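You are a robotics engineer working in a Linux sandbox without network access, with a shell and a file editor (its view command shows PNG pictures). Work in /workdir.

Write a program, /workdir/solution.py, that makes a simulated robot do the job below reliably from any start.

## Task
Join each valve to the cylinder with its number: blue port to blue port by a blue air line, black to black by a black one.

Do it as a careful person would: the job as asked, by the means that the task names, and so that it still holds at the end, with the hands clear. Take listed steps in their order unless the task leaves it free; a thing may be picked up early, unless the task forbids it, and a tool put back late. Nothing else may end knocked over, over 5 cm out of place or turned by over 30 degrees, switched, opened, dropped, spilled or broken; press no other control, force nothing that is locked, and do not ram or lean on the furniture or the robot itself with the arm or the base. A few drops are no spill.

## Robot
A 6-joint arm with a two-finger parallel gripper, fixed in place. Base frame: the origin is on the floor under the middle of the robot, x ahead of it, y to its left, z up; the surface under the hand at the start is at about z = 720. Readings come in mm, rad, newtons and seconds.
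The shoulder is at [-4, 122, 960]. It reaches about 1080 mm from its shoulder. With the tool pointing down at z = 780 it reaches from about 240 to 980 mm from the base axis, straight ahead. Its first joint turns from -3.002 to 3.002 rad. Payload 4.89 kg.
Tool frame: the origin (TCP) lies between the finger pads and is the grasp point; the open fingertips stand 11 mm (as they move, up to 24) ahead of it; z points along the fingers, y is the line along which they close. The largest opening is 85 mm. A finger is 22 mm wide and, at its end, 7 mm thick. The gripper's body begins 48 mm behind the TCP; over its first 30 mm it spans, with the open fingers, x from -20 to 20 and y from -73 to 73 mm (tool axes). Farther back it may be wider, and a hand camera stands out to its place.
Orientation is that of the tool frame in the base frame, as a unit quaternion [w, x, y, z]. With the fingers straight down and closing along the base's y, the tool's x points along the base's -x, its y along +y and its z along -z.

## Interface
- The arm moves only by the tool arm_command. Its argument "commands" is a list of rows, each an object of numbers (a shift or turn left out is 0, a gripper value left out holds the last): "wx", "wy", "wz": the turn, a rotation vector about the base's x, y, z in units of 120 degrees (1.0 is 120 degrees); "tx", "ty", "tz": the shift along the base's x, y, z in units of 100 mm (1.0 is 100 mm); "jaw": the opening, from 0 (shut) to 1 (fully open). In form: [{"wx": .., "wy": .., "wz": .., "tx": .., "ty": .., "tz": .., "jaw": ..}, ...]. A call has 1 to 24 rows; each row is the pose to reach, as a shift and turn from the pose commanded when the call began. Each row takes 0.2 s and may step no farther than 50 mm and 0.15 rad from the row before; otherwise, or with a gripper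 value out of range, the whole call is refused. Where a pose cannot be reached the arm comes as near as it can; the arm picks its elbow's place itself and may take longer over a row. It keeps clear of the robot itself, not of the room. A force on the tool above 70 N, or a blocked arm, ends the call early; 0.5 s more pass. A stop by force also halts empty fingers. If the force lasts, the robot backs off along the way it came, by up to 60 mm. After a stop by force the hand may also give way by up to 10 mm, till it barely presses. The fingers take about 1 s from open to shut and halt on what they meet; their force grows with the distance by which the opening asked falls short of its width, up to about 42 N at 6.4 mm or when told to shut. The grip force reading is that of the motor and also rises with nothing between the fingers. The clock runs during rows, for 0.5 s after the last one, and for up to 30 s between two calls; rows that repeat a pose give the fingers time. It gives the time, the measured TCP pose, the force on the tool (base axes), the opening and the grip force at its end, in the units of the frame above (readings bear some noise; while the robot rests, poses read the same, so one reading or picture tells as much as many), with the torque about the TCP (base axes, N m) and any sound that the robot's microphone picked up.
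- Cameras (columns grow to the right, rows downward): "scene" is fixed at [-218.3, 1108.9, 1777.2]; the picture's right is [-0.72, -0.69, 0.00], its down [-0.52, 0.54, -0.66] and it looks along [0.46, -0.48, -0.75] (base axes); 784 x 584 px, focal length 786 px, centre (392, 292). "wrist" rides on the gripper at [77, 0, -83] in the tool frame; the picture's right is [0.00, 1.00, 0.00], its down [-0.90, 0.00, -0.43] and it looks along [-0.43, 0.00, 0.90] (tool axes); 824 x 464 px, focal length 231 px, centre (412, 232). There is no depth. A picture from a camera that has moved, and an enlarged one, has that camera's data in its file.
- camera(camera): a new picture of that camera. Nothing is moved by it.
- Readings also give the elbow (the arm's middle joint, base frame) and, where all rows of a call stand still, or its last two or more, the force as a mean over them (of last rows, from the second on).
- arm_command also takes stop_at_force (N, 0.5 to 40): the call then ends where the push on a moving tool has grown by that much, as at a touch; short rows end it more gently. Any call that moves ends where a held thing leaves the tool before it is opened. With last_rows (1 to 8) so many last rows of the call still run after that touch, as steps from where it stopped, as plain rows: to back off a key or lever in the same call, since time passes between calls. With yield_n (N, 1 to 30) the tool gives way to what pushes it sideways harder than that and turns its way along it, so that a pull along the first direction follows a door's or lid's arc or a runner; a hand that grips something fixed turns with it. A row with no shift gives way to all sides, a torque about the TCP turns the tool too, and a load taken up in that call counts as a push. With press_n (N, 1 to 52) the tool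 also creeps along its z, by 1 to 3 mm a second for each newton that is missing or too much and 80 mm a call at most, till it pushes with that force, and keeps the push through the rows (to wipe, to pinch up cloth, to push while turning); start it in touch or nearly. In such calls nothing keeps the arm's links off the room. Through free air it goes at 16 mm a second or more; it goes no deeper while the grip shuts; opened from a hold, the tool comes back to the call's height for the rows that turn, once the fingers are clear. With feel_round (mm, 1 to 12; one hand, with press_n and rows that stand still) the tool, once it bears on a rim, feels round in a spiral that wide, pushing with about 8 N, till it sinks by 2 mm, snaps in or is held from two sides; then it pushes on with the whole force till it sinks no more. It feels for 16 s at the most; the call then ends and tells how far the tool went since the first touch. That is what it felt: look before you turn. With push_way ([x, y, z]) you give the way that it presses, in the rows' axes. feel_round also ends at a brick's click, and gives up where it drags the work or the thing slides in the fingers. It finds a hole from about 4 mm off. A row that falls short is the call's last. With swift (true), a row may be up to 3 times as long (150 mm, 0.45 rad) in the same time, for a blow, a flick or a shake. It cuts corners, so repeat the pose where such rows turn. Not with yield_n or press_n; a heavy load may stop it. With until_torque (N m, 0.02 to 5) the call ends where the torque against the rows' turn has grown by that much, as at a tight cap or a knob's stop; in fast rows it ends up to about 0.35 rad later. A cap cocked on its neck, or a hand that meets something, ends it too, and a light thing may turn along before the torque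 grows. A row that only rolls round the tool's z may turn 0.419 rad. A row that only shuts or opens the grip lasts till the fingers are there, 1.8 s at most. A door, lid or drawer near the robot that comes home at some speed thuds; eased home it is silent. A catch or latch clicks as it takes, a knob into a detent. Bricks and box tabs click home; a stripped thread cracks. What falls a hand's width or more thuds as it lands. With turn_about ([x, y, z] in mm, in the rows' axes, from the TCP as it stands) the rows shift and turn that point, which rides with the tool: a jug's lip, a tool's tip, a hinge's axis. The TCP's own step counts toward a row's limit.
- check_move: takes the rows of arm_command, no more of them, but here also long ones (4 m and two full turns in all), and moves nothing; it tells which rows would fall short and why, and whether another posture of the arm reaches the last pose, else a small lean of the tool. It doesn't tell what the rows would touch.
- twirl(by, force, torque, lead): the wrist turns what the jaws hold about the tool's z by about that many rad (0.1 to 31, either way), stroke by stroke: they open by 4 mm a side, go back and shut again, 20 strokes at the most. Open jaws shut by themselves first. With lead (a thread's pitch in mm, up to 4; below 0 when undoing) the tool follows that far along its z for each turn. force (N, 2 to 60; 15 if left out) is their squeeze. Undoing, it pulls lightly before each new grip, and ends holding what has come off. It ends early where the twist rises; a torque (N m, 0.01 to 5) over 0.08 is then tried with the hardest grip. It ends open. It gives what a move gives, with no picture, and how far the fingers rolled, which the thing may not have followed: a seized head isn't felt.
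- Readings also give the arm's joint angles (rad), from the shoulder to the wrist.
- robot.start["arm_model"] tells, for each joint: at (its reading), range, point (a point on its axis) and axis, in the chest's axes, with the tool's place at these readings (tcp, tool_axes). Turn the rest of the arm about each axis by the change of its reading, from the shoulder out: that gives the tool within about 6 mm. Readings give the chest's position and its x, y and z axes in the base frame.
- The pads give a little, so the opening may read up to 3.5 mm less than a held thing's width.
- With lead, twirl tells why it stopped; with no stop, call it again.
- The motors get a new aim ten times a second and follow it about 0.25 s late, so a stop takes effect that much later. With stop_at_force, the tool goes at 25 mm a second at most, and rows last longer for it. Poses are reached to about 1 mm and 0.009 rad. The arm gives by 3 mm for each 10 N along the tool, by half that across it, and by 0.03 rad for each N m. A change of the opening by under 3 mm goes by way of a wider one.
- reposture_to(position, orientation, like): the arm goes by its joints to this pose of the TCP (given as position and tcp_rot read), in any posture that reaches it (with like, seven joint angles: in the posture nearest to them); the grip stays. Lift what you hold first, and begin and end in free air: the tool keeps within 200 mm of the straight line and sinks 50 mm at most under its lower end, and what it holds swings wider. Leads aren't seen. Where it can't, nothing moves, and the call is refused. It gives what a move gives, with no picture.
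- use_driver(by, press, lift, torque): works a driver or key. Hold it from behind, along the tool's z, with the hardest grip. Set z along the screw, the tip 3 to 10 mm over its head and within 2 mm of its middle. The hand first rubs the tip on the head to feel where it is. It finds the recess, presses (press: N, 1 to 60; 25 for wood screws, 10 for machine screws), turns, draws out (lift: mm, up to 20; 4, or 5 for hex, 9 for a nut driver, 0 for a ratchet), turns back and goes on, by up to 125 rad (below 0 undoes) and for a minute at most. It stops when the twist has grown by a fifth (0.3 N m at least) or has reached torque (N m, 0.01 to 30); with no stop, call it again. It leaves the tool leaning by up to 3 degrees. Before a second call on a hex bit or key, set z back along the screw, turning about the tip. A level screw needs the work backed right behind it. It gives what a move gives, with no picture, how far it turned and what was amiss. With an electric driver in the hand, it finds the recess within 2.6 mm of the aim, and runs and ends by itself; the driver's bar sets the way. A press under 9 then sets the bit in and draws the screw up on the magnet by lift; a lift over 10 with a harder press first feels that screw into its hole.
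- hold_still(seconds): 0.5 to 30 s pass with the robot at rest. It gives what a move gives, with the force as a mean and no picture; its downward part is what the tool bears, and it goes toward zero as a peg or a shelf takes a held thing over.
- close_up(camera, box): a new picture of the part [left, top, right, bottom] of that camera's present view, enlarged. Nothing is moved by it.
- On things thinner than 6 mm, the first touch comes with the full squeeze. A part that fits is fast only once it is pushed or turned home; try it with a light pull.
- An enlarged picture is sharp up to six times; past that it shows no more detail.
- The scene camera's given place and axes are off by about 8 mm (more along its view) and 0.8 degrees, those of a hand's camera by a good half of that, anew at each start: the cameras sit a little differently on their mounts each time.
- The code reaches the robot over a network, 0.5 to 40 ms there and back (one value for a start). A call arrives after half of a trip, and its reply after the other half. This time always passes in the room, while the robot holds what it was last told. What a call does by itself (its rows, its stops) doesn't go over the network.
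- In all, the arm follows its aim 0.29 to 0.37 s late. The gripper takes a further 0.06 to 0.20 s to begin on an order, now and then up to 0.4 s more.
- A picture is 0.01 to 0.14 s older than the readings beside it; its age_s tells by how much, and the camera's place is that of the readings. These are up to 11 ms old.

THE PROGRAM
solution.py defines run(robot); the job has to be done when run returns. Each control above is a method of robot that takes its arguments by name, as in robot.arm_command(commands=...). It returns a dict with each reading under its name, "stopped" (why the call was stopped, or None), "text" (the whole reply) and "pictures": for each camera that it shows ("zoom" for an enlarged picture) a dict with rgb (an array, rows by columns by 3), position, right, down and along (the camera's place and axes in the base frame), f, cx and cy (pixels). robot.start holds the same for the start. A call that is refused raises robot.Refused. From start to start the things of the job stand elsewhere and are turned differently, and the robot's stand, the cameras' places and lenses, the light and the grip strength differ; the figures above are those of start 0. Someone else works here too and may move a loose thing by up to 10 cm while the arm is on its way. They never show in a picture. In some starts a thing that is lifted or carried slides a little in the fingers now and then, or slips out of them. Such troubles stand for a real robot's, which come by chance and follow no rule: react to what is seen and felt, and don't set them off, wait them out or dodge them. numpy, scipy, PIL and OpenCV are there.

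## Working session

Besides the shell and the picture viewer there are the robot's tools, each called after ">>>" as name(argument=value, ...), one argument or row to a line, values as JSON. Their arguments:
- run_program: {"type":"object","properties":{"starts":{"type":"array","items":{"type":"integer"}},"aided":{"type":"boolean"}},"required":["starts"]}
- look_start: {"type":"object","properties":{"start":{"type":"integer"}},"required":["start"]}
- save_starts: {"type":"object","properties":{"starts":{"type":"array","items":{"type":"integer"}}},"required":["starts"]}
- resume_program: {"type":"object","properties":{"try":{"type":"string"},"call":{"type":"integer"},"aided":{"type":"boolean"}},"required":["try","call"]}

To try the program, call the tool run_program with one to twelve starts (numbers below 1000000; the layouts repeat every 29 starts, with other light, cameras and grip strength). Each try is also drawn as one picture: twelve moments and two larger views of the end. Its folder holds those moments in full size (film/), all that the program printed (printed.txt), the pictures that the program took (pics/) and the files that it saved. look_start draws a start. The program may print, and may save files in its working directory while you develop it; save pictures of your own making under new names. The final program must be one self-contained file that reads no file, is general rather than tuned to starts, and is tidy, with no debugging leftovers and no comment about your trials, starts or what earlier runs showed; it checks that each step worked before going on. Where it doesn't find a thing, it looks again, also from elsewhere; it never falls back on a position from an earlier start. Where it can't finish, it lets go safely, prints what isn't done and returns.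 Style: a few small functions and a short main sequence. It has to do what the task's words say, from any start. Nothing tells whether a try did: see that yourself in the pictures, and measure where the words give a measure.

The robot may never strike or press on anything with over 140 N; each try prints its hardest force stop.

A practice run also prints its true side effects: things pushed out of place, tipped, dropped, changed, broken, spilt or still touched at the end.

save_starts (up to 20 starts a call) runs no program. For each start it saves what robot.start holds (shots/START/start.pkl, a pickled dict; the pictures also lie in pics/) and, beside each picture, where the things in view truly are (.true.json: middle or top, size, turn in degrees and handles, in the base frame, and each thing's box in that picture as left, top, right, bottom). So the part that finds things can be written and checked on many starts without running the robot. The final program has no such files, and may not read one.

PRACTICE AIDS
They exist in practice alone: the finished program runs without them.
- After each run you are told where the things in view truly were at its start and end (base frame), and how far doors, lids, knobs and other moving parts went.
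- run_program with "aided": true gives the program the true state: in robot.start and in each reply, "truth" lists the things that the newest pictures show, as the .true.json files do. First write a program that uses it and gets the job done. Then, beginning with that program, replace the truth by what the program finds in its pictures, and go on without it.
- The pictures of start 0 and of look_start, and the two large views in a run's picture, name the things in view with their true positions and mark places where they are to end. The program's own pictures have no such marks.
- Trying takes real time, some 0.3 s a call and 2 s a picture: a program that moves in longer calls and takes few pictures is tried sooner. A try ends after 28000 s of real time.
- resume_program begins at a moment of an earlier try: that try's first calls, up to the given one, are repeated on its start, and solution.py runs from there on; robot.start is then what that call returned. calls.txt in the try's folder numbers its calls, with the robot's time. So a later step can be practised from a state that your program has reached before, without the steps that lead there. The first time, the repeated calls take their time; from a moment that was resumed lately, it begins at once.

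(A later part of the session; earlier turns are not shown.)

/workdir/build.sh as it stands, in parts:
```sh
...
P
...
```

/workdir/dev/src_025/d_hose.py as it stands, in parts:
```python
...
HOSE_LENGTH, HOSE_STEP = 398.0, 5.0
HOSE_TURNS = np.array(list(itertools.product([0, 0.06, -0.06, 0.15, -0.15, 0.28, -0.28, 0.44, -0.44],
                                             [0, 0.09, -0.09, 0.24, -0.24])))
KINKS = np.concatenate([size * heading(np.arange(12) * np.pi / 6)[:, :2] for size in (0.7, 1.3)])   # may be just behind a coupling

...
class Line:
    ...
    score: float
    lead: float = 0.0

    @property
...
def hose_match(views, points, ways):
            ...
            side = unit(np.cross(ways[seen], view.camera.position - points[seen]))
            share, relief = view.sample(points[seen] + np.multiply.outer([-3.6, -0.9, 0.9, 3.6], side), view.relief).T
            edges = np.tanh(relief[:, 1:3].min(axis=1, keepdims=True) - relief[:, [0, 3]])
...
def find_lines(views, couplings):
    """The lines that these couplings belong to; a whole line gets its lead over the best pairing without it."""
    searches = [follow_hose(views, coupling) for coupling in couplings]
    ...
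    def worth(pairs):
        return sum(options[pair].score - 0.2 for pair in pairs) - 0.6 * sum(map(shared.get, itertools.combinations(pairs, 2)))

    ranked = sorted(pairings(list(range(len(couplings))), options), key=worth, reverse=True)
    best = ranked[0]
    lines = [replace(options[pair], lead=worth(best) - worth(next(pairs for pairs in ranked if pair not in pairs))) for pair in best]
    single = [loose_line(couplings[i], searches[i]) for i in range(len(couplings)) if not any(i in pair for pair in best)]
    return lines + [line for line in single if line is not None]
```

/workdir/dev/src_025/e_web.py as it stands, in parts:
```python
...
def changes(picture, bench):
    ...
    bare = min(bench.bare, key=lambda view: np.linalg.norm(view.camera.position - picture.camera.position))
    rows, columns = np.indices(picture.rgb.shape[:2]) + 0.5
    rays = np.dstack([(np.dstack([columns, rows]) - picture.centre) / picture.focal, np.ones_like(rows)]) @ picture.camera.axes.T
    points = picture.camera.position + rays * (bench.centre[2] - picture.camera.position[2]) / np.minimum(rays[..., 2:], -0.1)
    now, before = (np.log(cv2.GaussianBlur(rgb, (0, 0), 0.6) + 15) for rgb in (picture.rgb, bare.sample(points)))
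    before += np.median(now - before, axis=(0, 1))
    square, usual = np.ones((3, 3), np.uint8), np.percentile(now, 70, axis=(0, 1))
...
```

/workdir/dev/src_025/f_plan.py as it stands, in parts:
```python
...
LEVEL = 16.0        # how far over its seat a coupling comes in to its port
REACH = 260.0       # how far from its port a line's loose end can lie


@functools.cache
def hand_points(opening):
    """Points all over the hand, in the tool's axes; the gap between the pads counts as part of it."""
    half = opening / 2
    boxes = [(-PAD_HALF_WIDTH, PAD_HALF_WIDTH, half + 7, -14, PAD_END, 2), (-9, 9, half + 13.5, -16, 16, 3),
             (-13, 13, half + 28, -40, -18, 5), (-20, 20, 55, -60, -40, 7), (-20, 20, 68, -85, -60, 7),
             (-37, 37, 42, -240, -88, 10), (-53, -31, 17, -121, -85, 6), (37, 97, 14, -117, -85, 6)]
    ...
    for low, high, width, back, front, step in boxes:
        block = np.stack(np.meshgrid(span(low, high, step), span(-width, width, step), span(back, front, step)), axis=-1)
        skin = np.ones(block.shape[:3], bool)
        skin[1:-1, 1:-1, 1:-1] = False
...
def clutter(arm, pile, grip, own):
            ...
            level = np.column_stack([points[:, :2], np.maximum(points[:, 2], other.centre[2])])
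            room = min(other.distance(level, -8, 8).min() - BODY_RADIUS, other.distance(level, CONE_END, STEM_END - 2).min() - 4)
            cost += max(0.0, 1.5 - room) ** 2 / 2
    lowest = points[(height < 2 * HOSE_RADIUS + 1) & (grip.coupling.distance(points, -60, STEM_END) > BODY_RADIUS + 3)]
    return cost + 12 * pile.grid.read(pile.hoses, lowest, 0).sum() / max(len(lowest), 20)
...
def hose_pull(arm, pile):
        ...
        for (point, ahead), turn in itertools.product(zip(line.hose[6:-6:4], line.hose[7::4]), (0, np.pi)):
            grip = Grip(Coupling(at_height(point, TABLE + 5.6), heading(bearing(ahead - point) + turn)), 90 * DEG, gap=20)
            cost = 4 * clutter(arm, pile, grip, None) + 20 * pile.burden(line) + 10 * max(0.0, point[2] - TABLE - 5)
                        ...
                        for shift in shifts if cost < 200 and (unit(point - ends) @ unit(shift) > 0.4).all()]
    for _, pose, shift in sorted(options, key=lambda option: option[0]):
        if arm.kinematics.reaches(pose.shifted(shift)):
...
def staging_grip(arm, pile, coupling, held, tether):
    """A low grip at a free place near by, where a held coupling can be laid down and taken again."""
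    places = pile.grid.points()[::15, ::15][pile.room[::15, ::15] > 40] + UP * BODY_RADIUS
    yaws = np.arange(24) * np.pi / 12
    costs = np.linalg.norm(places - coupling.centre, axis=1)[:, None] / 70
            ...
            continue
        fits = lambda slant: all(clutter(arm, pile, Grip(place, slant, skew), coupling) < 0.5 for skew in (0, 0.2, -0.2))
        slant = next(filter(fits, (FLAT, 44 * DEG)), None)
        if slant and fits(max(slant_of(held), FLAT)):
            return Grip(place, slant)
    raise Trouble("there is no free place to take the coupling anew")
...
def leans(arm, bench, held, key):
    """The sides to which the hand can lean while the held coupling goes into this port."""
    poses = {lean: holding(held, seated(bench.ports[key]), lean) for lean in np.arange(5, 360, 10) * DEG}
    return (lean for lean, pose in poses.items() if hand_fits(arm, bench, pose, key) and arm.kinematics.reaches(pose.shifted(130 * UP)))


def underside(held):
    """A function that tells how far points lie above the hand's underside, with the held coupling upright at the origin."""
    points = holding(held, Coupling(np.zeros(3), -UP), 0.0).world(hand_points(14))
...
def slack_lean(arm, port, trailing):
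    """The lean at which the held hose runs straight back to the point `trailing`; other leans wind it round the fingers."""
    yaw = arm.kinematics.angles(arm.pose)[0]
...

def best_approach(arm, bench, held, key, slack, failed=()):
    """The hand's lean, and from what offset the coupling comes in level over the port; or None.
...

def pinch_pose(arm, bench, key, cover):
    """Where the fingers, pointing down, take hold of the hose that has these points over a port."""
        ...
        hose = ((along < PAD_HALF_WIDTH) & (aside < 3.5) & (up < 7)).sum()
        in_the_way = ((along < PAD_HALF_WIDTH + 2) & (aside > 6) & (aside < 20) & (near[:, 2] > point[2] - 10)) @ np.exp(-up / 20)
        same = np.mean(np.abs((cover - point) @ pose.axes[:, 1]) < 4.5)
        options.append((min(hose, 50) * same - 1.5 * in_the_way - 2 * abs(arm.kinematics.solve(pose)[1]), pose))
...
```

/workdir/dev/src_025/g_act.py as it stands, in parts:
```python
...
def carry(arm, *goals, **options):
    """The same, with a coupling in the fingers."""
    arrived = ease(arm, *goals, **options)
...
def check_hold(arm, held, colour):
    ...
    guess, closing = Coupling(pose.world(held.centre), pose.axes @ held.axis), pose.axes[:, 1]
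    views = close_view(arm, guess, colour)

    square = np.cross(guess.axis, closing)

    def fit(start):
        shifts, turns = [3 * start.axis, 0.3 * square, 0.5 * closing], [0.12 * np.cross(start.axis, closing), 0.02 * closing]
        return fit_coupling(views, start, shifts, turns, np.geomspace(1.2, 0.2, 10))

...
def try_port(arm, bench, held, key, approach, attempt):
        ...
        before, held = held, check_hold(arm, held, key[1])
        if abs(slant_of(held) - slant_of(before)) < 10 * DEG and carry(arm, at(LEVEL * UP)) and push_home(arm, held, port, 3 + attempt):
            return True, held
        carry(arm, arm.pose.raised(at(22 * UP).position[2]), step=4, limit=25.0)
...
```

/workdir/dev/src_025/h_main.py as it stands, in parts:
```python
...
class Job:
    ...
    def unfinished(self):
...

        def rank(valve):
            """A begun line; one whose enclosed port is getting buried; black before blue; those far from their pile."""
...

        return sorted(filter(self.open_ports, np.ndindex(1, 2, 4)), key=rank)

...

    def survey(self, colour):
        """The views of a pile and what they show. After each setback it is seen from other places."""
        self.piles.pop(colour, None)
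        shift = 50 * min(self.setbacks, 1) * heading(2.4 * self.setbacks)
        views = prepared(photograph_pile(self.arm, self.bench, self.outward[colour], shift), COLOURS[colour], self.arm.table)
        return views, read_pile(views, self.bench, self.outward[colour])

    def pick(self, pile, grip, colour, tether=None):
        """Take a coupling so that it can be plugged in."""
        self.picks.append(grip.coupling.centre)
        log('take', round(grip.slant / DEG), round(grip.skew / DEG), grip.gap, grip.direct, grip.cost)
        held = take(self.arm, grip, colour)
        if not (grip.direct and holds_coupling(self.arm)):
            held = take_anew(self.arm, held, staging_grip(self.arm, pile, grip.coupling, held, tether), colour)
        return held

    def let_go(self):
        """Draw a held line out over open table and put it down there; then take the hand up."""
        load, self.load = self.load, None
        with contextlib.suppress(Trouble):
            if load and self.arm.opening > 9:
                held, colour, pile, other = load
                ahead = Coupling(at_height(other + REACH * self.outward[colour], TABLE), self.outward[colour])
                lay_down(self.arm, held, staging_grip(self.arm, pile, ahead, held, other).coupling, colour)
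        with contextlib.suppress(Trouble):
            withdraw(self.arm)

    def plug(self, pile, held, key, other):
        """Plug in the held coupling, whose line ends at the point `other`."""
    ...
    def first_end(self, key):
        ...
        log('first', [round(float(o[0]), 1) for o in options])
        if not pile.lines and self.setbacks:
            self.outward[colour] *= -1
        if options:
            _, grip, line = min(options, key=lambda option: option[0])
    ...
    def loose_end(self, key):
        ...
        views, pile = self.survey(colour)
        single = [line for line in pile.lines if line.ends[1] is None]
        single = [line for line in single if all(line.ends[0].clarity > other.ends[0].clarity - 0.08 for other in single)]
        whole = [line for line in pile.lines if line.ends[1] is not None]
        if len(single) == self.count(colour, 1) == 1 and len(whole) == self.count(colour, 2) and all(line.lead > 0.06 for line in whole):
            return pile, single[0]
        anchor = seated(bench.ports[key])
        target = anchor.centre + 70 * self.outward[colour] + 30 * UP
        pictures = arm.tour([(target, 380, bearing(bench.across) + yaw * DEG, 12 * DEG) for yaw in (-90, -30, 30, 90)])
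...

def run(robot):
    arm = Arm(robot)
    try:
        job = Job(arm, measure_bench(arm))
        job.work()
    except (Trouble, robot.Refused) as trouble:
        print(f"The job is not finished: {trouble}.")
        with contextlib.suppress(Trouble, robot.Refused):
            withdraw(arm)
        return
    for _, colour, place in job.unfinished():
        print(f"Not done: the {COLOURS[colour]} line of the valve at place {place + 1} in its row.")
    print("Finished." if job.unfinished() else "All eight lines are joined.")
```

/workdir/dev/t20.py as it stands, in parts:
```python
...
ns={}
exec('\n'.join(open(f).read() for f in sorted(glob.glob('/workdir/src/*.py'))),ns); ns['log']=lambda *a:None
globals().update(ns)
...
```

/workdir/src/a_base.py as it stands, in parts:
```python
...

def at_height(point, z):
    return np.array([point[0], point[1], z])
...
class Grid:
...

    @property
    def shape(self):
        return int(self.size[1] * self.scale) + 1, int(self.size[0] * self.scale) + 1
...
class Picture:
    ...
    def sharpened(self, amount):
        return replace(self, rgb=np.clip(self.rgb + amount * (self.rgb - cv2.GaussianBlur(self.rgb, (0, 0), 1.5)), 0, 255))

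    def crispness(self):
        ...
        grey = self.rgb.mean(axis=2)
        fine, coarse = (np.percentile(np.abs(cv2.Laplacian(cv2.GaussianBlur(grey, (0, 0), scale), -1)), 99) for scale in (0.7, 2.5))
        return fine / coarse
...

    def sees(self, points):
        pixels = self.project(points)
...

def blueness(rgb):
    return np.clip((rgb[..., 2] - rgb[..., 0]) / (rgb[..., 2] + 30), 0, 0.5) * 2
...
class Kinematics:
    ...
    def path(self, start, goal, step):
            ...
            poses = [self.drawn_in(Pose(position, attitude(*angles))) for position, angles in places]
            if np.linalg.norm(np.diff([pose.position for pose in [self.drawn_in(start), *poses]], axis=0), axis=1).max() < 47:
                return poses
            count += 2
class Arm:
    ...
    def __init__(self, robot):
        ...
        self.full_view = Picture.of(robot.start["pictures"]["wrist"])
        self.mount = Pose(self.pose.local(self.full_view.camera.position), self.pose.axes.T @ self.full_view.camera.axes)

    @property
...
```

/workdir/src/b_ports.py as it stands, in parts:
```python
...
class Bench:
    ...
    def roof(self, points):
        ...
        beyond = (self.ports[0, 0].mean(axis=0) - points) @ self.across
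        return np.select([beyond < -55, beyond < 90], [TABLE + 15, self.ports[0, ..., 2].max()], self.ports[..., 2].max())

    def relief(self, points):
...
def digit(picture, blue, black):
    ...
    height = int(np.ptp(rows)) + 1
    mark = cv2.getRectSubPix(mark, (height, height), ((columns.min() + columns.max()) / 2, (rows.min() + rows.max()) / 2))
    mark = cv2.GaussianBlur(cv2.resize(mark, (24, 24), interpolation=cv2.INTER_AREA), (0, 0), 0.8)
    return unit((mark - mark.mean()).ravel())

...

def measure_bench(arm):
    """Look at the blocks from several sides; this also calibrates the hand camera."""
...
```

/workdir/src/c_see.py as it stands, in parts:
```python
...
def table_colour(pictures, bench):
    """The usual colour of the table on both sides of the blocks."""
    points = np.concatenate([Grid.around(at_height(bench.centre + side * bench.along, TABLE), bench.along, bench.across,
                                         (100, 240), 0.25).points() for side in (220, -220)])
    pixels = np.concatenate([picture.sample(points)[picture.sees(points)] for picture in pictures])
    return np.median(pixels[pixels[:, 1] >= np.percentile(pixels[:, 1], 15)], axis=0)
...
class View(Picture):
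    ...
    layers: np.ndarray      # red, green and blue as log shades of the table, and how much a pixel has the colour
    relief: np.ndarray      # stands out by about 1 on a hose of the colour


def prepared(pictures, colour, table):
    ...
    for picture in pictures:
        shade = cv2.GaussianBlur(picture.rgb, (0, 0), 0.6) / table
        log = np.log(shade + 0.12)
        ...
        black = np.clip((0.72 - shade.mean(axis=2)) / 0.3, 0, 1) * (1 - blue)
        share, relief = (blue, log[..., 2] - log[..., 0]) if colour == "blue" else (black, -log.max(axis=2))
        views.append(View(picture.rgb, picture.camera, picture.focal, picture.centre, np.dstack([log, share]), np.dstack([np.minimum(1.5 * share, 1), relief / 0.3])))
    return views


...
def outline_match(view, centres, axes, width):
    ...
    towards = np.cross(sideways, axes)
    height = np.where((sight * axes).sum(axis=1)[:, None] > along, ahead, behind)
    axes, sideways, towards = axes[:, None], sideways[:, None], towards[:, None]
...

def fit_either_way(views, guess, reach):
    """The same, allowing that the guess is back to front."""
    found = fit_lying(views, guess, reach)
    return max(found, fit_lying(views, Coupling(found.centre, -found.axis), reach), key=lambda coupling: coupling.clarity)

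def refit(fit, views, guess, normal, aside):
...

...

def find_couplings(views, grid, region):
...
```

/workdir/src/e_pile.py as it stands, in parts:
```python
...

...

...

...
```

```bash
cd /workdir; rm -rf dev/src_pre; cp -r src dev/src_pre; cat > dev/tidy1.py <<'E'
def sub(p,*pairs):
    p='/workdir/src/'+p; s=open(p).read()
    for a,b in pairs:
        assert s.count(a)==1,(p,a,s.count(a)); s=s.replace(a,b)
    open(p,'w').write(s)
def between(p,a,b):
    s=open('/workdir/src/'+p).read(); i=s.index(a); return s[i:s.index(b,i)] if b else s[i:]

sub('a_base.py',
('''def at_height(point, z):''','''def blurred(image, scale):
    return cv2.GaussianBlur(image, (0, 0), scale)


def at_height(point, z):'''),
('''        return replace(self, rgb=np.clip(self.rgb + amount * (self.rgb - cv2.GaussianBlur(self.rgb, (0, 0), 1.5)), 0, 255))
''','''        return replace(self, rgb=np.clip(self.rgb + amount * (self.rgb - blurred(self.rgb, 1.5)), 0, 255))
'''),
('''(np.percentile(np.abs(cv2.Laplacian(cv2.GaussianBlur(grey, (0, 0), scale), -1)), 99) for scale in (0.7, 2.5))''',
 '''(np.percentile(np.abs(cv2.Laplacian(blurred(grey, scale), -1)), 99) for scale in (0.7, 2.5))'''),
('''            if np.linalg.norm(np.diff([pose.position for pose in [self.drawn_in(start), *poses]], axis=0), axis=1).max() < 47:
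''','''            strides = np.diff([pose.position for pose in [self.drawn_in(start), *poses]], axis=0)
            if np.linalg.norm(strides, axis=1).max() < 47:
'''),
('''        self.mount = Pose(self.pose.local(self.full_view.camera.position), self.pose.axes.T @ self.full_view.camera.axes)
''','''        camera = self.full_view.camera
        self.mount = Pose(self.pose.local(camera.position), self.pose.axes.T @ camera.axes)
'''))
# blurred belongs with the pictures
sub('a_base.py',('''def blurred(image, scale):
    return cv2.GaussianBlur(image, (0, 0), scale)


def at_height''','def at_height'),
('''def blueness(rgb):''','''def blurred(image, scale):
    return cv2.GaussianBlur(image, (0, 0), scale)


def blueness(rgb):'''))

sub('b_ports.py',
('''        return np.select([beyond < -55, beyond < 90], [TABLE + 15, self.ports[0, ..., 2].max()], self.ports[..., 2].max())
''','''        heights = self.ports[..., 2]
        return np.select([beyond < -55, beyond < 90], [TABLE + 15, heights[0].max()], heights.max())
'''),
('''    @property
    def centre(self):''','''    def beside(self, along, size, scale):
        """A part of the table, this far from the blocks' middle along their rows."""
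        return Grid.around(at_height(self.centre + along, TABLE), self.along, self.across, size, scale)

    @property
    def centre(self):'''),
('''    def beside(self, along, size, scale):
        """A part of the table, this far from the blocks' middle along their rows."""
        return Grid.around(at_height(self.centre + along, TABLE), self.along, self.across, size, scale)
''','''    def area(self, offset, size, scale=1.0):
        """A part of the table at this offset from the blocks' middle. Its rows run towards the robot."""
        return Grid.around(at_height(self.centre + offset, TABLE), self.along, self.across, size, scale)
'''),
('''    mark = cv2.getRectSubPix(mark, (height, height), ((columns.min() + columns.max()) / 2, (rows.min() + rows.max()) / 2))
    mark = cv2.GaussianBlur(cv2.resize(mark, (24, 24), interpolation=cv2.INTER_AREA), (0, 0), 0.8)
''','''    centre = (columns.min() + columns.max()) / 2, (rows.min() + rows.max()) / 2
    mark = cv2.getRectSubPix(mark, (height, height), centre)
    mark = blurred(cv2.resize(mark, (24, 24), interpolation=cv2.INTER_AREA), 0.8)
'''),
(between('b_ports.py','def measure_bench',None),'''def calibration_stations(target, facing):
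    return [(target + aside * heading(facing + (yaw + 90) * DEG), distance, facing + yaw * DEG, tilt * DEG)
            for yaw, tilt, distance, aside in CALIBRATION_VIEWS]


def locate_ports(pictures, blue):
    """From the blue ports' rough places: the camera's error, all ports, and whether each was seen twice."""
    error, blue = adjust(pictures, sightings(pictures, blue, "blue", 16), blue)
    true = [picture.corrected(error) for picture in pictures]
    black = np.concatenate([black_beside(true, row) for row in blue.reshape(2, 4, 3)])
    seen = sightings(true, blue, "blue", 3) + [(i, k + 8, at) for i, k, at in sightings(true, black, "black", 3)]
    error, ports = adjust(pictures, seen, np.concatenate([blue, black]))
    return error, ports.reshape(2, 2, 4, 3).swapaxes(0, 1), np.bincount([k for _, k, _ in seen], minlength=16).min() > 1


def measure_bench(arm):
    """Look at the blocks from several sides; this also calibrates the hand camera."""
    rows = search_rows(arm)
    facing = bearing(rows[0, 3] - rows[0, 0]) + np.pi / 2
    closer = map(find_rows, arm.tour([(rows.mean(axis=(0, 1)), 330, facing, 10 * DEG)], rows, 60))
    blue = next((found for found in closer if found is not None), rows).reshape(-1, 3)
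    pictures = []
    for turn in (0, 20, -20):
        pictures += arm.tour(calibration_stations(blue.mean(axis=0), facing + turn * DEG), blue, 40)
        error, ports, all_seen = locate_ports(pictures, blue)
        true, blue = [picture.corrected(error) for picture in pictures], ports[:, 0].reshape(-1, 3)
        bench = Bench(ports, match_numbers(true, ports))
        if all_seen and bench.partner is not None:
            arm.camera_error, arm.table = error, table_colour(true, bench)
            softness = 6.1 - np.median([picture.crispness() for picture in pictures])
            arm.sharpening = float(np.clip(softness / 1.5, 0, 1.2))
            return bench
    raise Trouble("the ports or their numbers could not be made out")
'''))

sub('c_see.py',
('''    points = np.concatenate([Grid.around(at_height(bench.centre + side * bench.along, TABLE), bench.along, bench.across,
                                         (100, 240), 0.25).points() for side in (220, -220)])
''','''    points = np.concatenate([bench.area(side * bench.along, (100, 240), 0.25).points() for side in (220, -220)])
'''),
('cv2.GaussianBlur(picture.rgb, (0, 0), 0.6) / table','blurred(picture.rgb, 0.6) / table'),
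('''    relief: np.ndarray      # stands out by about 1 on a hose of the colour
''','''    ridges: np.ndarray      # how much a pixel has the colour, and a shade that stands out by about 1 on such a hose
'''),
('''        share, relief = (blue, log[..., 2] - log[..., 0]) if colour == "blue" else (black, -log.max(axis=2))
        views.append(View(picture.rgb, picture.camera, picture.focal, picture.centre, np.dstack([log, share]), np.dstack([np.minimum(1.5 * share, 1), relief / 0.3])))
''','''        share, relief = (blue, log[..., 2] - log[..., 0]) if colour == "blue" else (black, -log.max(axis=2))
        layers, ridges = np.dstack([log, share]), np.dstack([np.minimum(1.5 * share, 1), relief / 0.3])
        views.append(View(picture.rgb, picture.camera, picture.focal, picture.centre, layers, ridges))
'''),
('''def fit_either_way(views''','''def clearest(*couplings):
    return max(couplings, key=lambda coupling: coupling.clarity)


def fit_either_way(views'''),
('''    """The same, allowing that the guess is back to front."""''','''    """Fit a lying coupling, allowing that the guess is back to front."""'''),
('''max(found, fit_lying(views, Coupling(found.centre, -found.axis), reach), key=lambda coupling: coupling.clarity)''','''clearest(found, fit_lying(views, Coupling(found.centre, -found.axis), reach))'''),
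('''max(fit(guess), fit(rough), key=lambda coupling: coupling.clarity)''','clearest(fit(guess), fit(rough))'),
(between('c_see.py','def find_couplings',None),'''def find_bodies(views, grid, region):
    """Where the views agree on a blob of their colour that has the size of a coupling's body."""
    points = grid.points() + np.arange(BODY_RADIUS, 56, 8)[:, None, None, None] * UP
    pattern = annulus(0, 6, 18, grid.scale) - 0.7 * annulus(12, 18, 18, grid.scale)
    shares = (mean_seen(fused(views, level)).astype(np.float32) for level in points)
    blob = np.array([cv2.filter2D(share, -1, pattern) * region for share in shares])
    cells = np.unique(np.concatenate([peaks(blob[:1], 9, 0.3, 20), peaks(blob, (3, 9, 9), 0.3, 30)]), axis=0)
    return points[tuple(cells.T)]


def find_couplings(views, grid, region):
    """All couplings of the views' colour that rest on this region of the table, or are held over it by hoses."""
    candidates, fits, couplings = [], [], []
    for point in find_bodies(views, grid, region):
        offsets, axes = rough_poses(point[2] - TABLE)
        seeing = [view for view in views if view.sees(point + 20 * axes).all()]
        if len(seeing) >= (2 if point[2] < TABLE + 10 else 3):
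            score = np.mean([outline_match(view, point + offsets, axes, 1.4) for view in seeing], axis=0)
            candidates.append((score.max(), seeing, Coupling(point + offsets[score.argmax()], axes[score.argmax()])))
    for score, seeing, guess in sorted(candidates, key=lambda candidate: -candidate[0]):
        known = any(fit.clarity > 0.44 and fit.distance(guess.centre, CONE_END, STEM_END) <= 9 for fit in fits)
        if score > 0.2 and not known:
            fits.append(fit_either_way(seeing, guess, 1.5))
    for fit in sorted(fits, key=lambda fit: -fit.clarity):
        if fit.clarity > 0.31 and all(other.distance(fit.centre, -5, 5) > 10 for other in couplings):
            couplings.append(fit.settled())
    return couplings
'''))

sub('d_hose.py',
('''HOSE_TURNS = np.array(''','''# The turns, sideways and up, that a hose may make from step to step; just behind a coupling it may also kink.
HOSE_TURNS = np.array('''),
('   # may be just behind a coupling',''),
('''    lead: float = 0.0
''','''    lead: float = 0.0       # by how much the best pairing of the couplings beats the best one without this line
'''),
('side), view.relief).T','side), view.ridges).T'),
('''    """The lines that these couplings belong to; a whole line gets its lead over the best pairing without it."""''','''    """The lines that these couplings belong to."""'''),
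('''        return sum(options[pair].score - 0.2 for pair in pairs) - 0.6 * sum(map(shared.get, itertools.combinations(pairs, 2)))
''','''        overlap = sum(map(shared.get, itertools.combinations(pairs, 2)))
        return sum(options[pair].score - 0.2 for pair in pairs) - 0.6 * overlap
'''),
('''    lines = [replace(options[pair], lead=worth(best) - worth(next(pairs for pairs in ranked if pair not in pairs))) for pair in best]
    single = [loose_line(couplings[i], searches[i]) for i in range(len(couplings)) if not any(i in pair for pair in best)]
''','''    rivals = {pair: next(pairs for pairs in ranked if pair not in pairs) for pair in best}
    lines = [replace(options[pair], lead=worth(best) - worth(rivals[pair])) for pair in best]
    single = [loose_line(end, searches[i]) for i, end in enumerate(couplings) if not any(i in pair for pair in best)]
'''))

sub('e_pile.py',
(between('e_pile.py','def pile_sides','    ahead, behind'),'''def pile_sides(picture, bench):
    """For each colour, the direction from the blocks to its lines. Blue is on the side with more thin blue things."""
    views = prepared([picture], "blue", table_colour([picture], bench))
    areas = [bench.area(side * bench.along, (340, 300)) for side in (330, -330)]
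'''),
('''    """An empty pile with its maps. The grid's rows run towards the robot."""''','''    """An empty pile with its maps."""'''),
('cv2.GaussianBlur(view.sample(points, view.layers), (0, 0), 1.2)','blurred(view.sample(points, view.layers), 1.2)'),
('''    for key in bench.plugged:
        fixed[np.linalg.norm((points - bench.ports[key])[..., :2], axis=2) < 10] = bench.ports[key][2] + SEAT - CONE_END - TABLE
''','''    for port in map(bench.ports.__getitem__, bench.plugged):
        fixed[np.linalg.norm((points - port)[..., :2], axis=2) < 10] = port[2] + SEAT - CONE_END - TABLE
'''),
('''    for port in map(bench.ports.__getitem__, bench.plugged):
''','''    for port in (bench.ports[key] for key in bench.plugged):
'''),
('''    return arm.tour([(at_height(bench.centre + across * bench.across + out * outward + shift, TABLE), 390, bearing(-outward), tilt * DEG)
''','''    origin = at_height(bench.centre + shift, TABLE)
    return arm.tour([(origin + across * bench.across + out * outward, 390, bearing(-outward), tilt * DEG)
'''),
('''    grid = Grid.around(at_height(bench.centre + 290 * outward, TABLE), bench.along, bench.across, (640, 700), 1.0)
''','''    grid = bench.area(290 * outward, (640, 700))
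'''))

sub('e_web.py',
('''    rows, columns = np.indices(picture.rgb.shape[:2]) + 0.5
    rays = np.dstack([(np.dstack([columns, rows]) - picture.centre) / picture.focal, np.ones_like(rows)]) @ picture.camera.axes.T
    points = picture.camera.position + rays * (bench.centre[2] - picture.camera.position[2]) / np.minimum(rays[..., 2:], -0.1)
    now, before = (np.log(cv2.GaussianBlur(rgb, (0, 0), 0.6) + 15) for rgb in (picture.rgb, bare.sample(points)))
''','''    points = picture.points_at(bench.centre[2])
    now, before = (np.log(blurred(rgb, 0.6) + 15) for rgb in (picture.rgb, bare.sample(points)))
'''))
sub('a_base.py',('''    def sees(self, points):''','''    def points_at(self, height):
        """For each pixel, the point that it would show on a level plane below the camera."""
        rows, columns = np.indices(self.rgb.shape[:2]) + 0.5
        rays = np.dstack([(np.dstack([columns, rows]) - self.centre) / self.focal, np.ones_like(rows)])
        rays = rays @ self.camera.axes.T
        return self.camera.position + rays * (height - self.camera.position[2]) / np.minimum(rays[..., 2:], -0.1)

    def sees(self, points):'''))

sub('f_plan.py',
('''        block = np.stack(np.meshgrid(span(low, high, step), span(-width, width, step), span(back, front, step)), axis=-1)
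''','''        edges = span(low, high, step), span(-width, width, step), span(back, front, step)
        block = np.stack(np.meshgrid(*edges), axis=-1)
'''),
('''    half = opening / 2
    boxes = [''','''    half = opening / 2
    # From x, to x, half the width in y, from z, to z, and the points' spacing.
    boxes = ['''),
('''            room = min(other.distance(level, -8, 8).min() - BODY_RADIUS, other.distance(level, CONE_END, STEM_END - 2).min() - 4)
''','''            room = min(other.distance(level, -8, 8).min() - BODY_RADIUS,
                       other.distance(level, CONE_END, STEM_END - 2).min() - 4)
'''),
(between('f_plan.py','            grip = Grip(Coupling(at_height(point, TABLE + 5.6)','    for _, pose, shift in sorted'),
'''            stretch = Coupling(at_height(point, TABLE + 5.6), heading(bearing(ahead - point) + turn))
            grip = Grip(stretch, 90 * DEG, gap=20)
            cost = 4 * clutter(arm, pile, grip, None) + 20 * pile.burden(line) + 10 * max(0.0, point[2] - TABLE - 5)
            for shift in shifts:
                if cost < 200 and (unit(point - ends) @ unit(shift) > 0.4).all():
                    room = min(pile.room_at([point + shift, *ends + shift]), 110)
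                    options.append((cost - room + np.linalg.norm(shift) / 20, grip.pose, shift))
'''),
('''    places = pile.grid.points()[::15, ::15][pile.room[::15, ::15] > 40] + UP * BODY_RADIUS
''','''    def fits(place, slant):
        return all(clutter(arm, pile, Grip(place, slant, skew), coupling) < 0.5 for skew in (0, 0.2, -0.2))

    places = pile.grid.points()[::15, ::15][pile.room[::15, ::15] > 40] + UP * BODY_RADIUS
'''),
('''        fits = lambda slant: all(clutter(arm, pile, Grip(place, slant, skew), coupling) < 0.5 for skew in (0, 0.2, -0.2))
        slant = next(filter(fits, (FLAT, 44 * DEG)), None)
        if slant and fits(max(slant_of(held), FLAT)):
''','''        slant = next((slant for slant in (FLAT, 44 * DEG) if fits(place, slant)), None)
        if slant and fits(place, max(slant_of(held), FLAT)):
'''),
('''    poses = {lean: holding(held, seated(bench.ports[key]), lean) for lean in np.arange(5, 360, 10) * DEG}
    return (lean for lean, pose in poses.items() if hand_fits(arm, bench, pose, key) and arm.kinematics.reaches(pose.shifted(130 * UP)))
''','''    for lean in np.arange(5, 360, 10) * DEG:
        pose = holding(held, seated(bench.ports[key]), lean)
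        if hand_fits(arm, bench, pose, key) and arm.kinematics.reaches(pose.shifted(130 * UP)):
            yield lean
'''),
('''"""A function that tells how far points lie above the hand's underside, with the held coupling upright at the origin."""''',
 '''"""A function that tells how far points lie above the hand's underside, the coupling upright at the origin."""'''),
('''"""The lean at which the held hose runs straight back to the point `trailing`; other leans wind it round the fingers."""''',
 '''"""The lean at which the held hose runs straight back to the point `trailing`; others wind it round the hand."""'''),
(between('f_plan.py','def best_approach','def pinch_pose'),'''def surroundings(bench, key):
    """The other plugged ports and points in the hoses near this port, as offsets from it."""
    port = bench.ports[key]
    others = np.reshape([bench.ports[other] for other in bench.plugged - {key}], (-1, 3)) - port
    hoses = column(bench.web, port, 200, 0, 300)[::3] - port
    for other in others:
        hoses = hoses[(from_stretch(hoses, other, other) > 11) | (hoses[:, 2] > other[2] + SEAT - CONE_END)]
    return others, hoses


def pinning_risk(hoses, offset):
    """A cost for coming down at this offset from a port and going level from there.

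    A hose under the coupling is pressed onto the port and one at the stem's height is dragged onto it,
    but a higher one is pushed aside on the level way.
    """
    under = from_stretch(hoses, offset, offset) / 12
    ahead = from_stretch(hoses[hoses[:, 2] < 20], offset, np.zeros(3)) / 8
    return (np.exp(-under ** 4).sum() + np.exp(-ahead ** 4).sum()) / 2 + np.linalg.norm(offset) / 50


def best_approach(arm, bench, held, key, slack, failed=()):
    """The hand's lean, and from what offset the coupling comes in level over the port; or None."""
    others, hoses = surroundings(bench, key)
    offsets = np.array([offset for offset in ENTRIES if (from_stretch(others, offset, np.zeros(3)) > 20).all()])
    risks = [pinning_risk(hoses, offset) + sum(4 * np.exp(-np.sum((offset - other) ** 2) / 900) for _, other in failed)
             for offset in offsets]
    depth, weights = underside(held), np.exp(-np.linalg.norm(hoses, axis=1) / 90) / 6
    now, options = arm.kinematics.angles(arm.pose)[0], []
    for lean in leans(arm, bench, held, key):
        yaw = arm.kinematics.angles(holding(held, seated(bench.ports[key]), lean))[0]
        cost = (0.5 * abs(yaw - now) + 1.2 * max(0.0, abs(yaw - slack) - 80 * DEG) ** 2
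                + sum(2.5 * np.exp(-(wrap(lean - other) / 0.7) ** 2) for other, _ in failed))
        under_hand = (hoses - SEAT * UP - offsets[:, None]) @ Rotation.from_rotvec(lean * UP).as_matrix()
        pressed = np.clip(depth(under_hand) / 30, 0, 2) @ weights
        options += zip(cost + 0.4 * pressed[0] + 0.6 * pressed + risks, itertools.repeat(lean), offsets)
    for cost, lean, offset in sorted(options, key=lambda option: option[0]):
        if way_fits(arm, bench, held, key, lean, offset):
            log('approach', cost, np.round(risks[0], 1), np.round(min(risks), 1), 'wind', round((arm.kinematics.angles(holding(held, seated(bench.ports[key]), lean))[0] - slack) / DEG))
            return lean, offset
    return None


'''),
('''REACH = 260.0       # how far from its port a line's loose end can lie
''','''REACH = 260.0       # how far from its port a line's loose end can lie

# Offsets from a port at which a coupling may come down.
ENTRIES = [np.zeros(3), *[length * heading(way * DEG) for length in (14, 28, 45, 70) for way in range(0, 360, 30)]]
'''),
('''        in_the_way = ((along < PAD_HALF_WIDTH + 2) & (aside > 6) & (aside < 20) & (near[:, 2] > point[2] - 10)) @ np.exp(-up / 20)
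''','''        under_fingers = (along < PAD_HALF_WIDTH + 2) & (aside > 6) & (aside < 20) & (near[:, 2] > point[2] - 10)
        in_the_way = under_fingers @ np.exp(-up / 20)
'''))

sub('g_act.py',
('''    """The same, with a coupling in the fingers."""''','''    """Move slowly with a coupling in the fingers, and see that it is still there."""'''),
('''    views = close_view(arm, guess, colour)

    square = np.cross(guess.axis, closing)

    def fit(start):
        shifts, turns = [3 * start.axis, 0.3 * square, 0.5 * closing], [0.12 * np.cross(start.axis, closing), 0.02 * closing]
''','''    views = close_view(arm, guess, colour)

    def fit(start):
        shifts = [3 * start.axis, 0.3 * np.cross(guess.axis, closing), 0.5 * closing]
        turns = [0.12 * np.cross(start.axis, closing), 0.02 * closing]
'''),
('''        if abs(slant_of(held) - slant_of(before)) < 10 * DEG and carry(arm, at(LEVEL * UP)) and push_home(arm, held, port, 3 + attempt):
''','''        steady = abs(slant_of(held) - slant_of(before)) < 10 * DEG
        if steady and carry(arm, at(LEVEL * UP)) and push_home(arm, held, port, 3 + attempt):
'''))

sub('h_main.py',
(between('h_main.py','        def rank(valve):','        return sorted(filter'),'''        def buried(key):
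            return bench.enclosed(key) and len(column(bench.web, bench.ports[key], 10, 0, 24)) > 12

        def rank(valve):
            """A begun line; one whose enclosed port is getting buried; black before blue; those far from their pile."""
            ports, colour = self.open_ports(valve), valve[1]
            return (self.tries[valve] // TRIES, len(ports), not any(map(buried, ports)), -colour,
                    not bench.enclosed(bench.mate(valve)), bench.ports[valve] @ self.outward[colour])

'''),
(between('h_main.py','    def survey(self','    def pick(self'),'''    def survey(self, colour):
        """The views of a pile and what they show. After a setback, or if they show no line, look from elsewhere."""
        arm, outward, views = self.arm, self.outward[colour], []
        self.piles.pop(colour, None)
        shift = 50 * min(self.setbacks, 1) * heading(2.4 * self.setbacks)
        for farther in (0, 150):
            pictures = photograph_pile(arm, self.bench, outward, shift + farther * outward)
            views += prepared(pictures, COLOURS[colour], arm.table)
            pile = read_pile(views, self.bench, outward)
            if pile.lines or not self.count(colour, 2):
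                break
        return views, pile

'''),
('''        if not pile.lines and self.setbacks:
            self.outward[colour] *= -1
''',''),
('''        single = [line for line in pile.lines if line.ends[1] is None]
        single = [line for line in single if all(line.ends[0].clarity > other.ends[0].clarity - 0.08 for other in single)]
        whole = [line for line in pile.lines if line.ends[1] is not None]
        if len(single) == self.count(colour, 1) == 1 and len(whole) == self.count(colour, 2) and all(line.lead > 0.06 for line in whole):
            return pile, single[0]
''','''        single = [line for line in pile.lines if line.ends[1] is None]
        clarity = max((line.ends[0].clarity for line in single), default=0.0)
        single = [line for line in single if line.ends[0].clarity > clarity - 0.08]
        sure = [line.lead > 0.06 for line in pile.lines if line.ends[1] is not None]
        if len(single) == self.count(colour, 1) == 1 and len(sure) == self.count(colour, 2) and all(sure):
            return pile, single[0]
'''),
(between('h_main.py','    def let_go(self','    def plug(self'),'''    def let_go(self):
        """Draw a held line out over open table and put it down there; then take the hand up."""
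        load, self.load = self.load, None
        with contextlib.suppress(Exception):
            if load and self.arm.opening > 9:
                held, colour, pile, other = load
                ahead = Coupling(at_height(other + REACH * self.outward[colour], TABLE), self.outward[colour])
                lay_down(self.arm, held, staging_grip(self.arm, pile, ahead, held, other).coupling, colour)
        with contextlib.suppress(Exception):
            withdraw(self.arm)

'''),
(between('h_main.py','def run(robot)',None),'''def run(robot):
    arm = Arm(robot)
    try:
        job = Job(arm, measure_bench(arm))
    except Exception as trouble:
        print(f"No line is joined: {trouble}.")
        return
    job.work()
    for _, colour, place in job.unfinished():
        print(f"Not done: the {COLOURS[colour]} line of the valve at place {place + 1} in its row.")
    if not job.unfinished():
        print("All eight lines are joined.")
'''))
E
python3 dev/tidy1.py && ./build_final.sh && awk 'length>120 {print FNR": "$0}' solution.py; grep -n "GaussianBlur\|lambda" solution.py | cut -c1-150
```

```text
1755 solution.py
184:    return cv2.GaussianBlur(image, (0, 0), scale)
213:        span = lambda a, b, axis: np.linalg.norm(np.cross(b - a, axis))
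371:    web: np.ndarray = field(default_factory=lambda: np.zeros((0, 3)))   # points in the plugged hoses
427:    rows.sort(key=lambda row: -row[0])
433:            return np.array(sorted(pair, key=lambda row: np.linalg.norm(row[3] - row[0])))
499:    shade = lambda ports: np.median([picture.sample(ports[:, None] + collar) for picture in pictures])
631:    depth = lambda radius, side: np.sqrt(radius ** 2 - side ** 2)
696:    return max(couplings, key=lambda coupling: coupling.clarity)
751:    for score, seeing, guess in sorted(candidates, key=lambda candidate: -candidate[0]):
755:    for fit in sorted(fits, key=lambda fit: -fit.clarity):
956:    disc = lambda radius: (annulus(0, radius, radius, grid.scale) > 0).astype(np.uint8)
1003:    bare = min(bench.bare, key=lambda view: np.linalg.norm(view.camera.position - picture.camera.position))
1069:    span = lambda low, high, step: np.linspace(low, high, int((high - low) / step) + 2)
1153:    for grip in sorted(options, key=lambda grip: grip.cost):
1173:    for _, pose, shift in sorted(options, key=lambda option: option[0]):
1245:    return lambda others: others[..., 2] - grid.read(heights, others, 0)
1296:    for cost, lean, offset in sorted(options, key=lambda option: option[0]):
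1314:    for _, pose in sorted(options, key=lambda option: -option[0]):
1426:    found = refit(lambda start: fit_lying(views, start, 2.0), views, grip.coupling, UP, 4.0)
1440:    at = lambda place, z: holding(held, Coupling(at_height(place, z), unit(way - 0.45 * UP)), bearing(way))
1466:    at = lambda offset: holding(held, seated(port + offset), lean)
1677:            _, grip, line = min(options, key=lambda option: option[0])
```

```bash
cd /workdir; cat > dev/t29.py <<'E'
import sys,glob,pickle,types,json
import numpy as np, cv2
def load(d):
    m=types.ModuleType('m'+d[-3:]); sys.modules[m.__name__]=m
    exec('\n'.join(open(f).read() for f in sorted(glob.glob(d+'/*.py'))),m.__dict__); m.log=lambda *a:None; return m
out=[]
run='runs/028_start132'
for m in load('dev/src_pre'),load('src'):
    class R: start=pickle.load(open('shots/132/start.pkl','rb'))
    arm=m.Arm(R); ports,partner,arm.camera_error,arm.table=pickle.load(open(f'{run}/bench.pkl','rb')); b=m.Bench(ports,partner)
    und=lambda L:[m.Picture(cv2.imdecode(r,1).astype(np.float32),m.Pose(p,a),f,c) for r,p,a,f,c in L]
    o=[m.pile_sides(m.Picture.of(R.start['pictures']['scene']),b)]
    L,colour,outward,anchors,b.plugged=pickle.load(open(f'{run}/sv02.pkl','rb'))
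    p=m.read_pile(m.prepared(und(L),colour,arm.table),b,outward)
    o+=[np.array([c.centre for c in p.couplings]),p.fixed,np.array([l.lead for l in p.lines])]
    pose,sh=m.hose_pull(arm,p); o+=[pose.position,sh]
    g=m.staging_grip(arm,p,p.couplings[0],m.in_fingers(1.2),None); o+=[g.coupling.centre,g.slant]
    o.append(m.best_grip(arm,b,p,p.couplings[0],(0,1,1)).cost)
    b.bare=und(pickle.load(open(f'{run}/web00.pkl','rb'))[0]); L,b.plugged=pickle.load(open(f'{run}/web13.pkl','rb'))
    b.web=m.read_web(und(L),b); o.append(b.web)
    for key in [(1,0,0),(0,0,2)]:
        a=m.best_approach(arm,b,m.in_fingers(m.FLAT),key,2.0); o+=list(a); o+=list(m.best_approach(arm,b,m.in_fingers(m.FLAT),key,2.0,[a]))
    cover=m.column(b.web,b.ports[1,0,0],11,0,24)
    if len(cover): o.append(m.pinch_pose(arm,b,(1,0,0),cover).position)
    # calibration from the stored pictures
    fs=sorted(glob.glob(run+'/pics/*zoom.png'))[:9]
    def pic(f):
        d=json.load(open(f[:-3]+'json')); d['rgb']=cv2.imread(f)[...,::-1]; return m.Picture.of(d)
    tours=[[pic(fs[0])],[pic(f) for f in fs[1:]]]
    arm.camera_error=np.zeros(6); st=[]
    arm.tour=lambda s,*a:(st.append([np.hstack(x) for x in s]),tours.pop(0))[1]
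    bb=m.measure_bench(arm); o+=[bb.ports,bb.partner,arm.table,arm.sharpening,np.array(st[1])]
    out.append(o)
print([bool(np.shape(a)==np.shape(b) and np.allclose(a,b)) for a,b in zip(*out)])
E
python3 dev/t29.py
```

```text
[True, True, True, True, True, True, True, True, True, True, True, True, True, True, True, True, True, True, True, True, True, False, True, True]
```

```bash
cd /workdir; ./build.sh dev/hooks.py; cp -r src dev/src_029
```

```text
1844 solution.py
```

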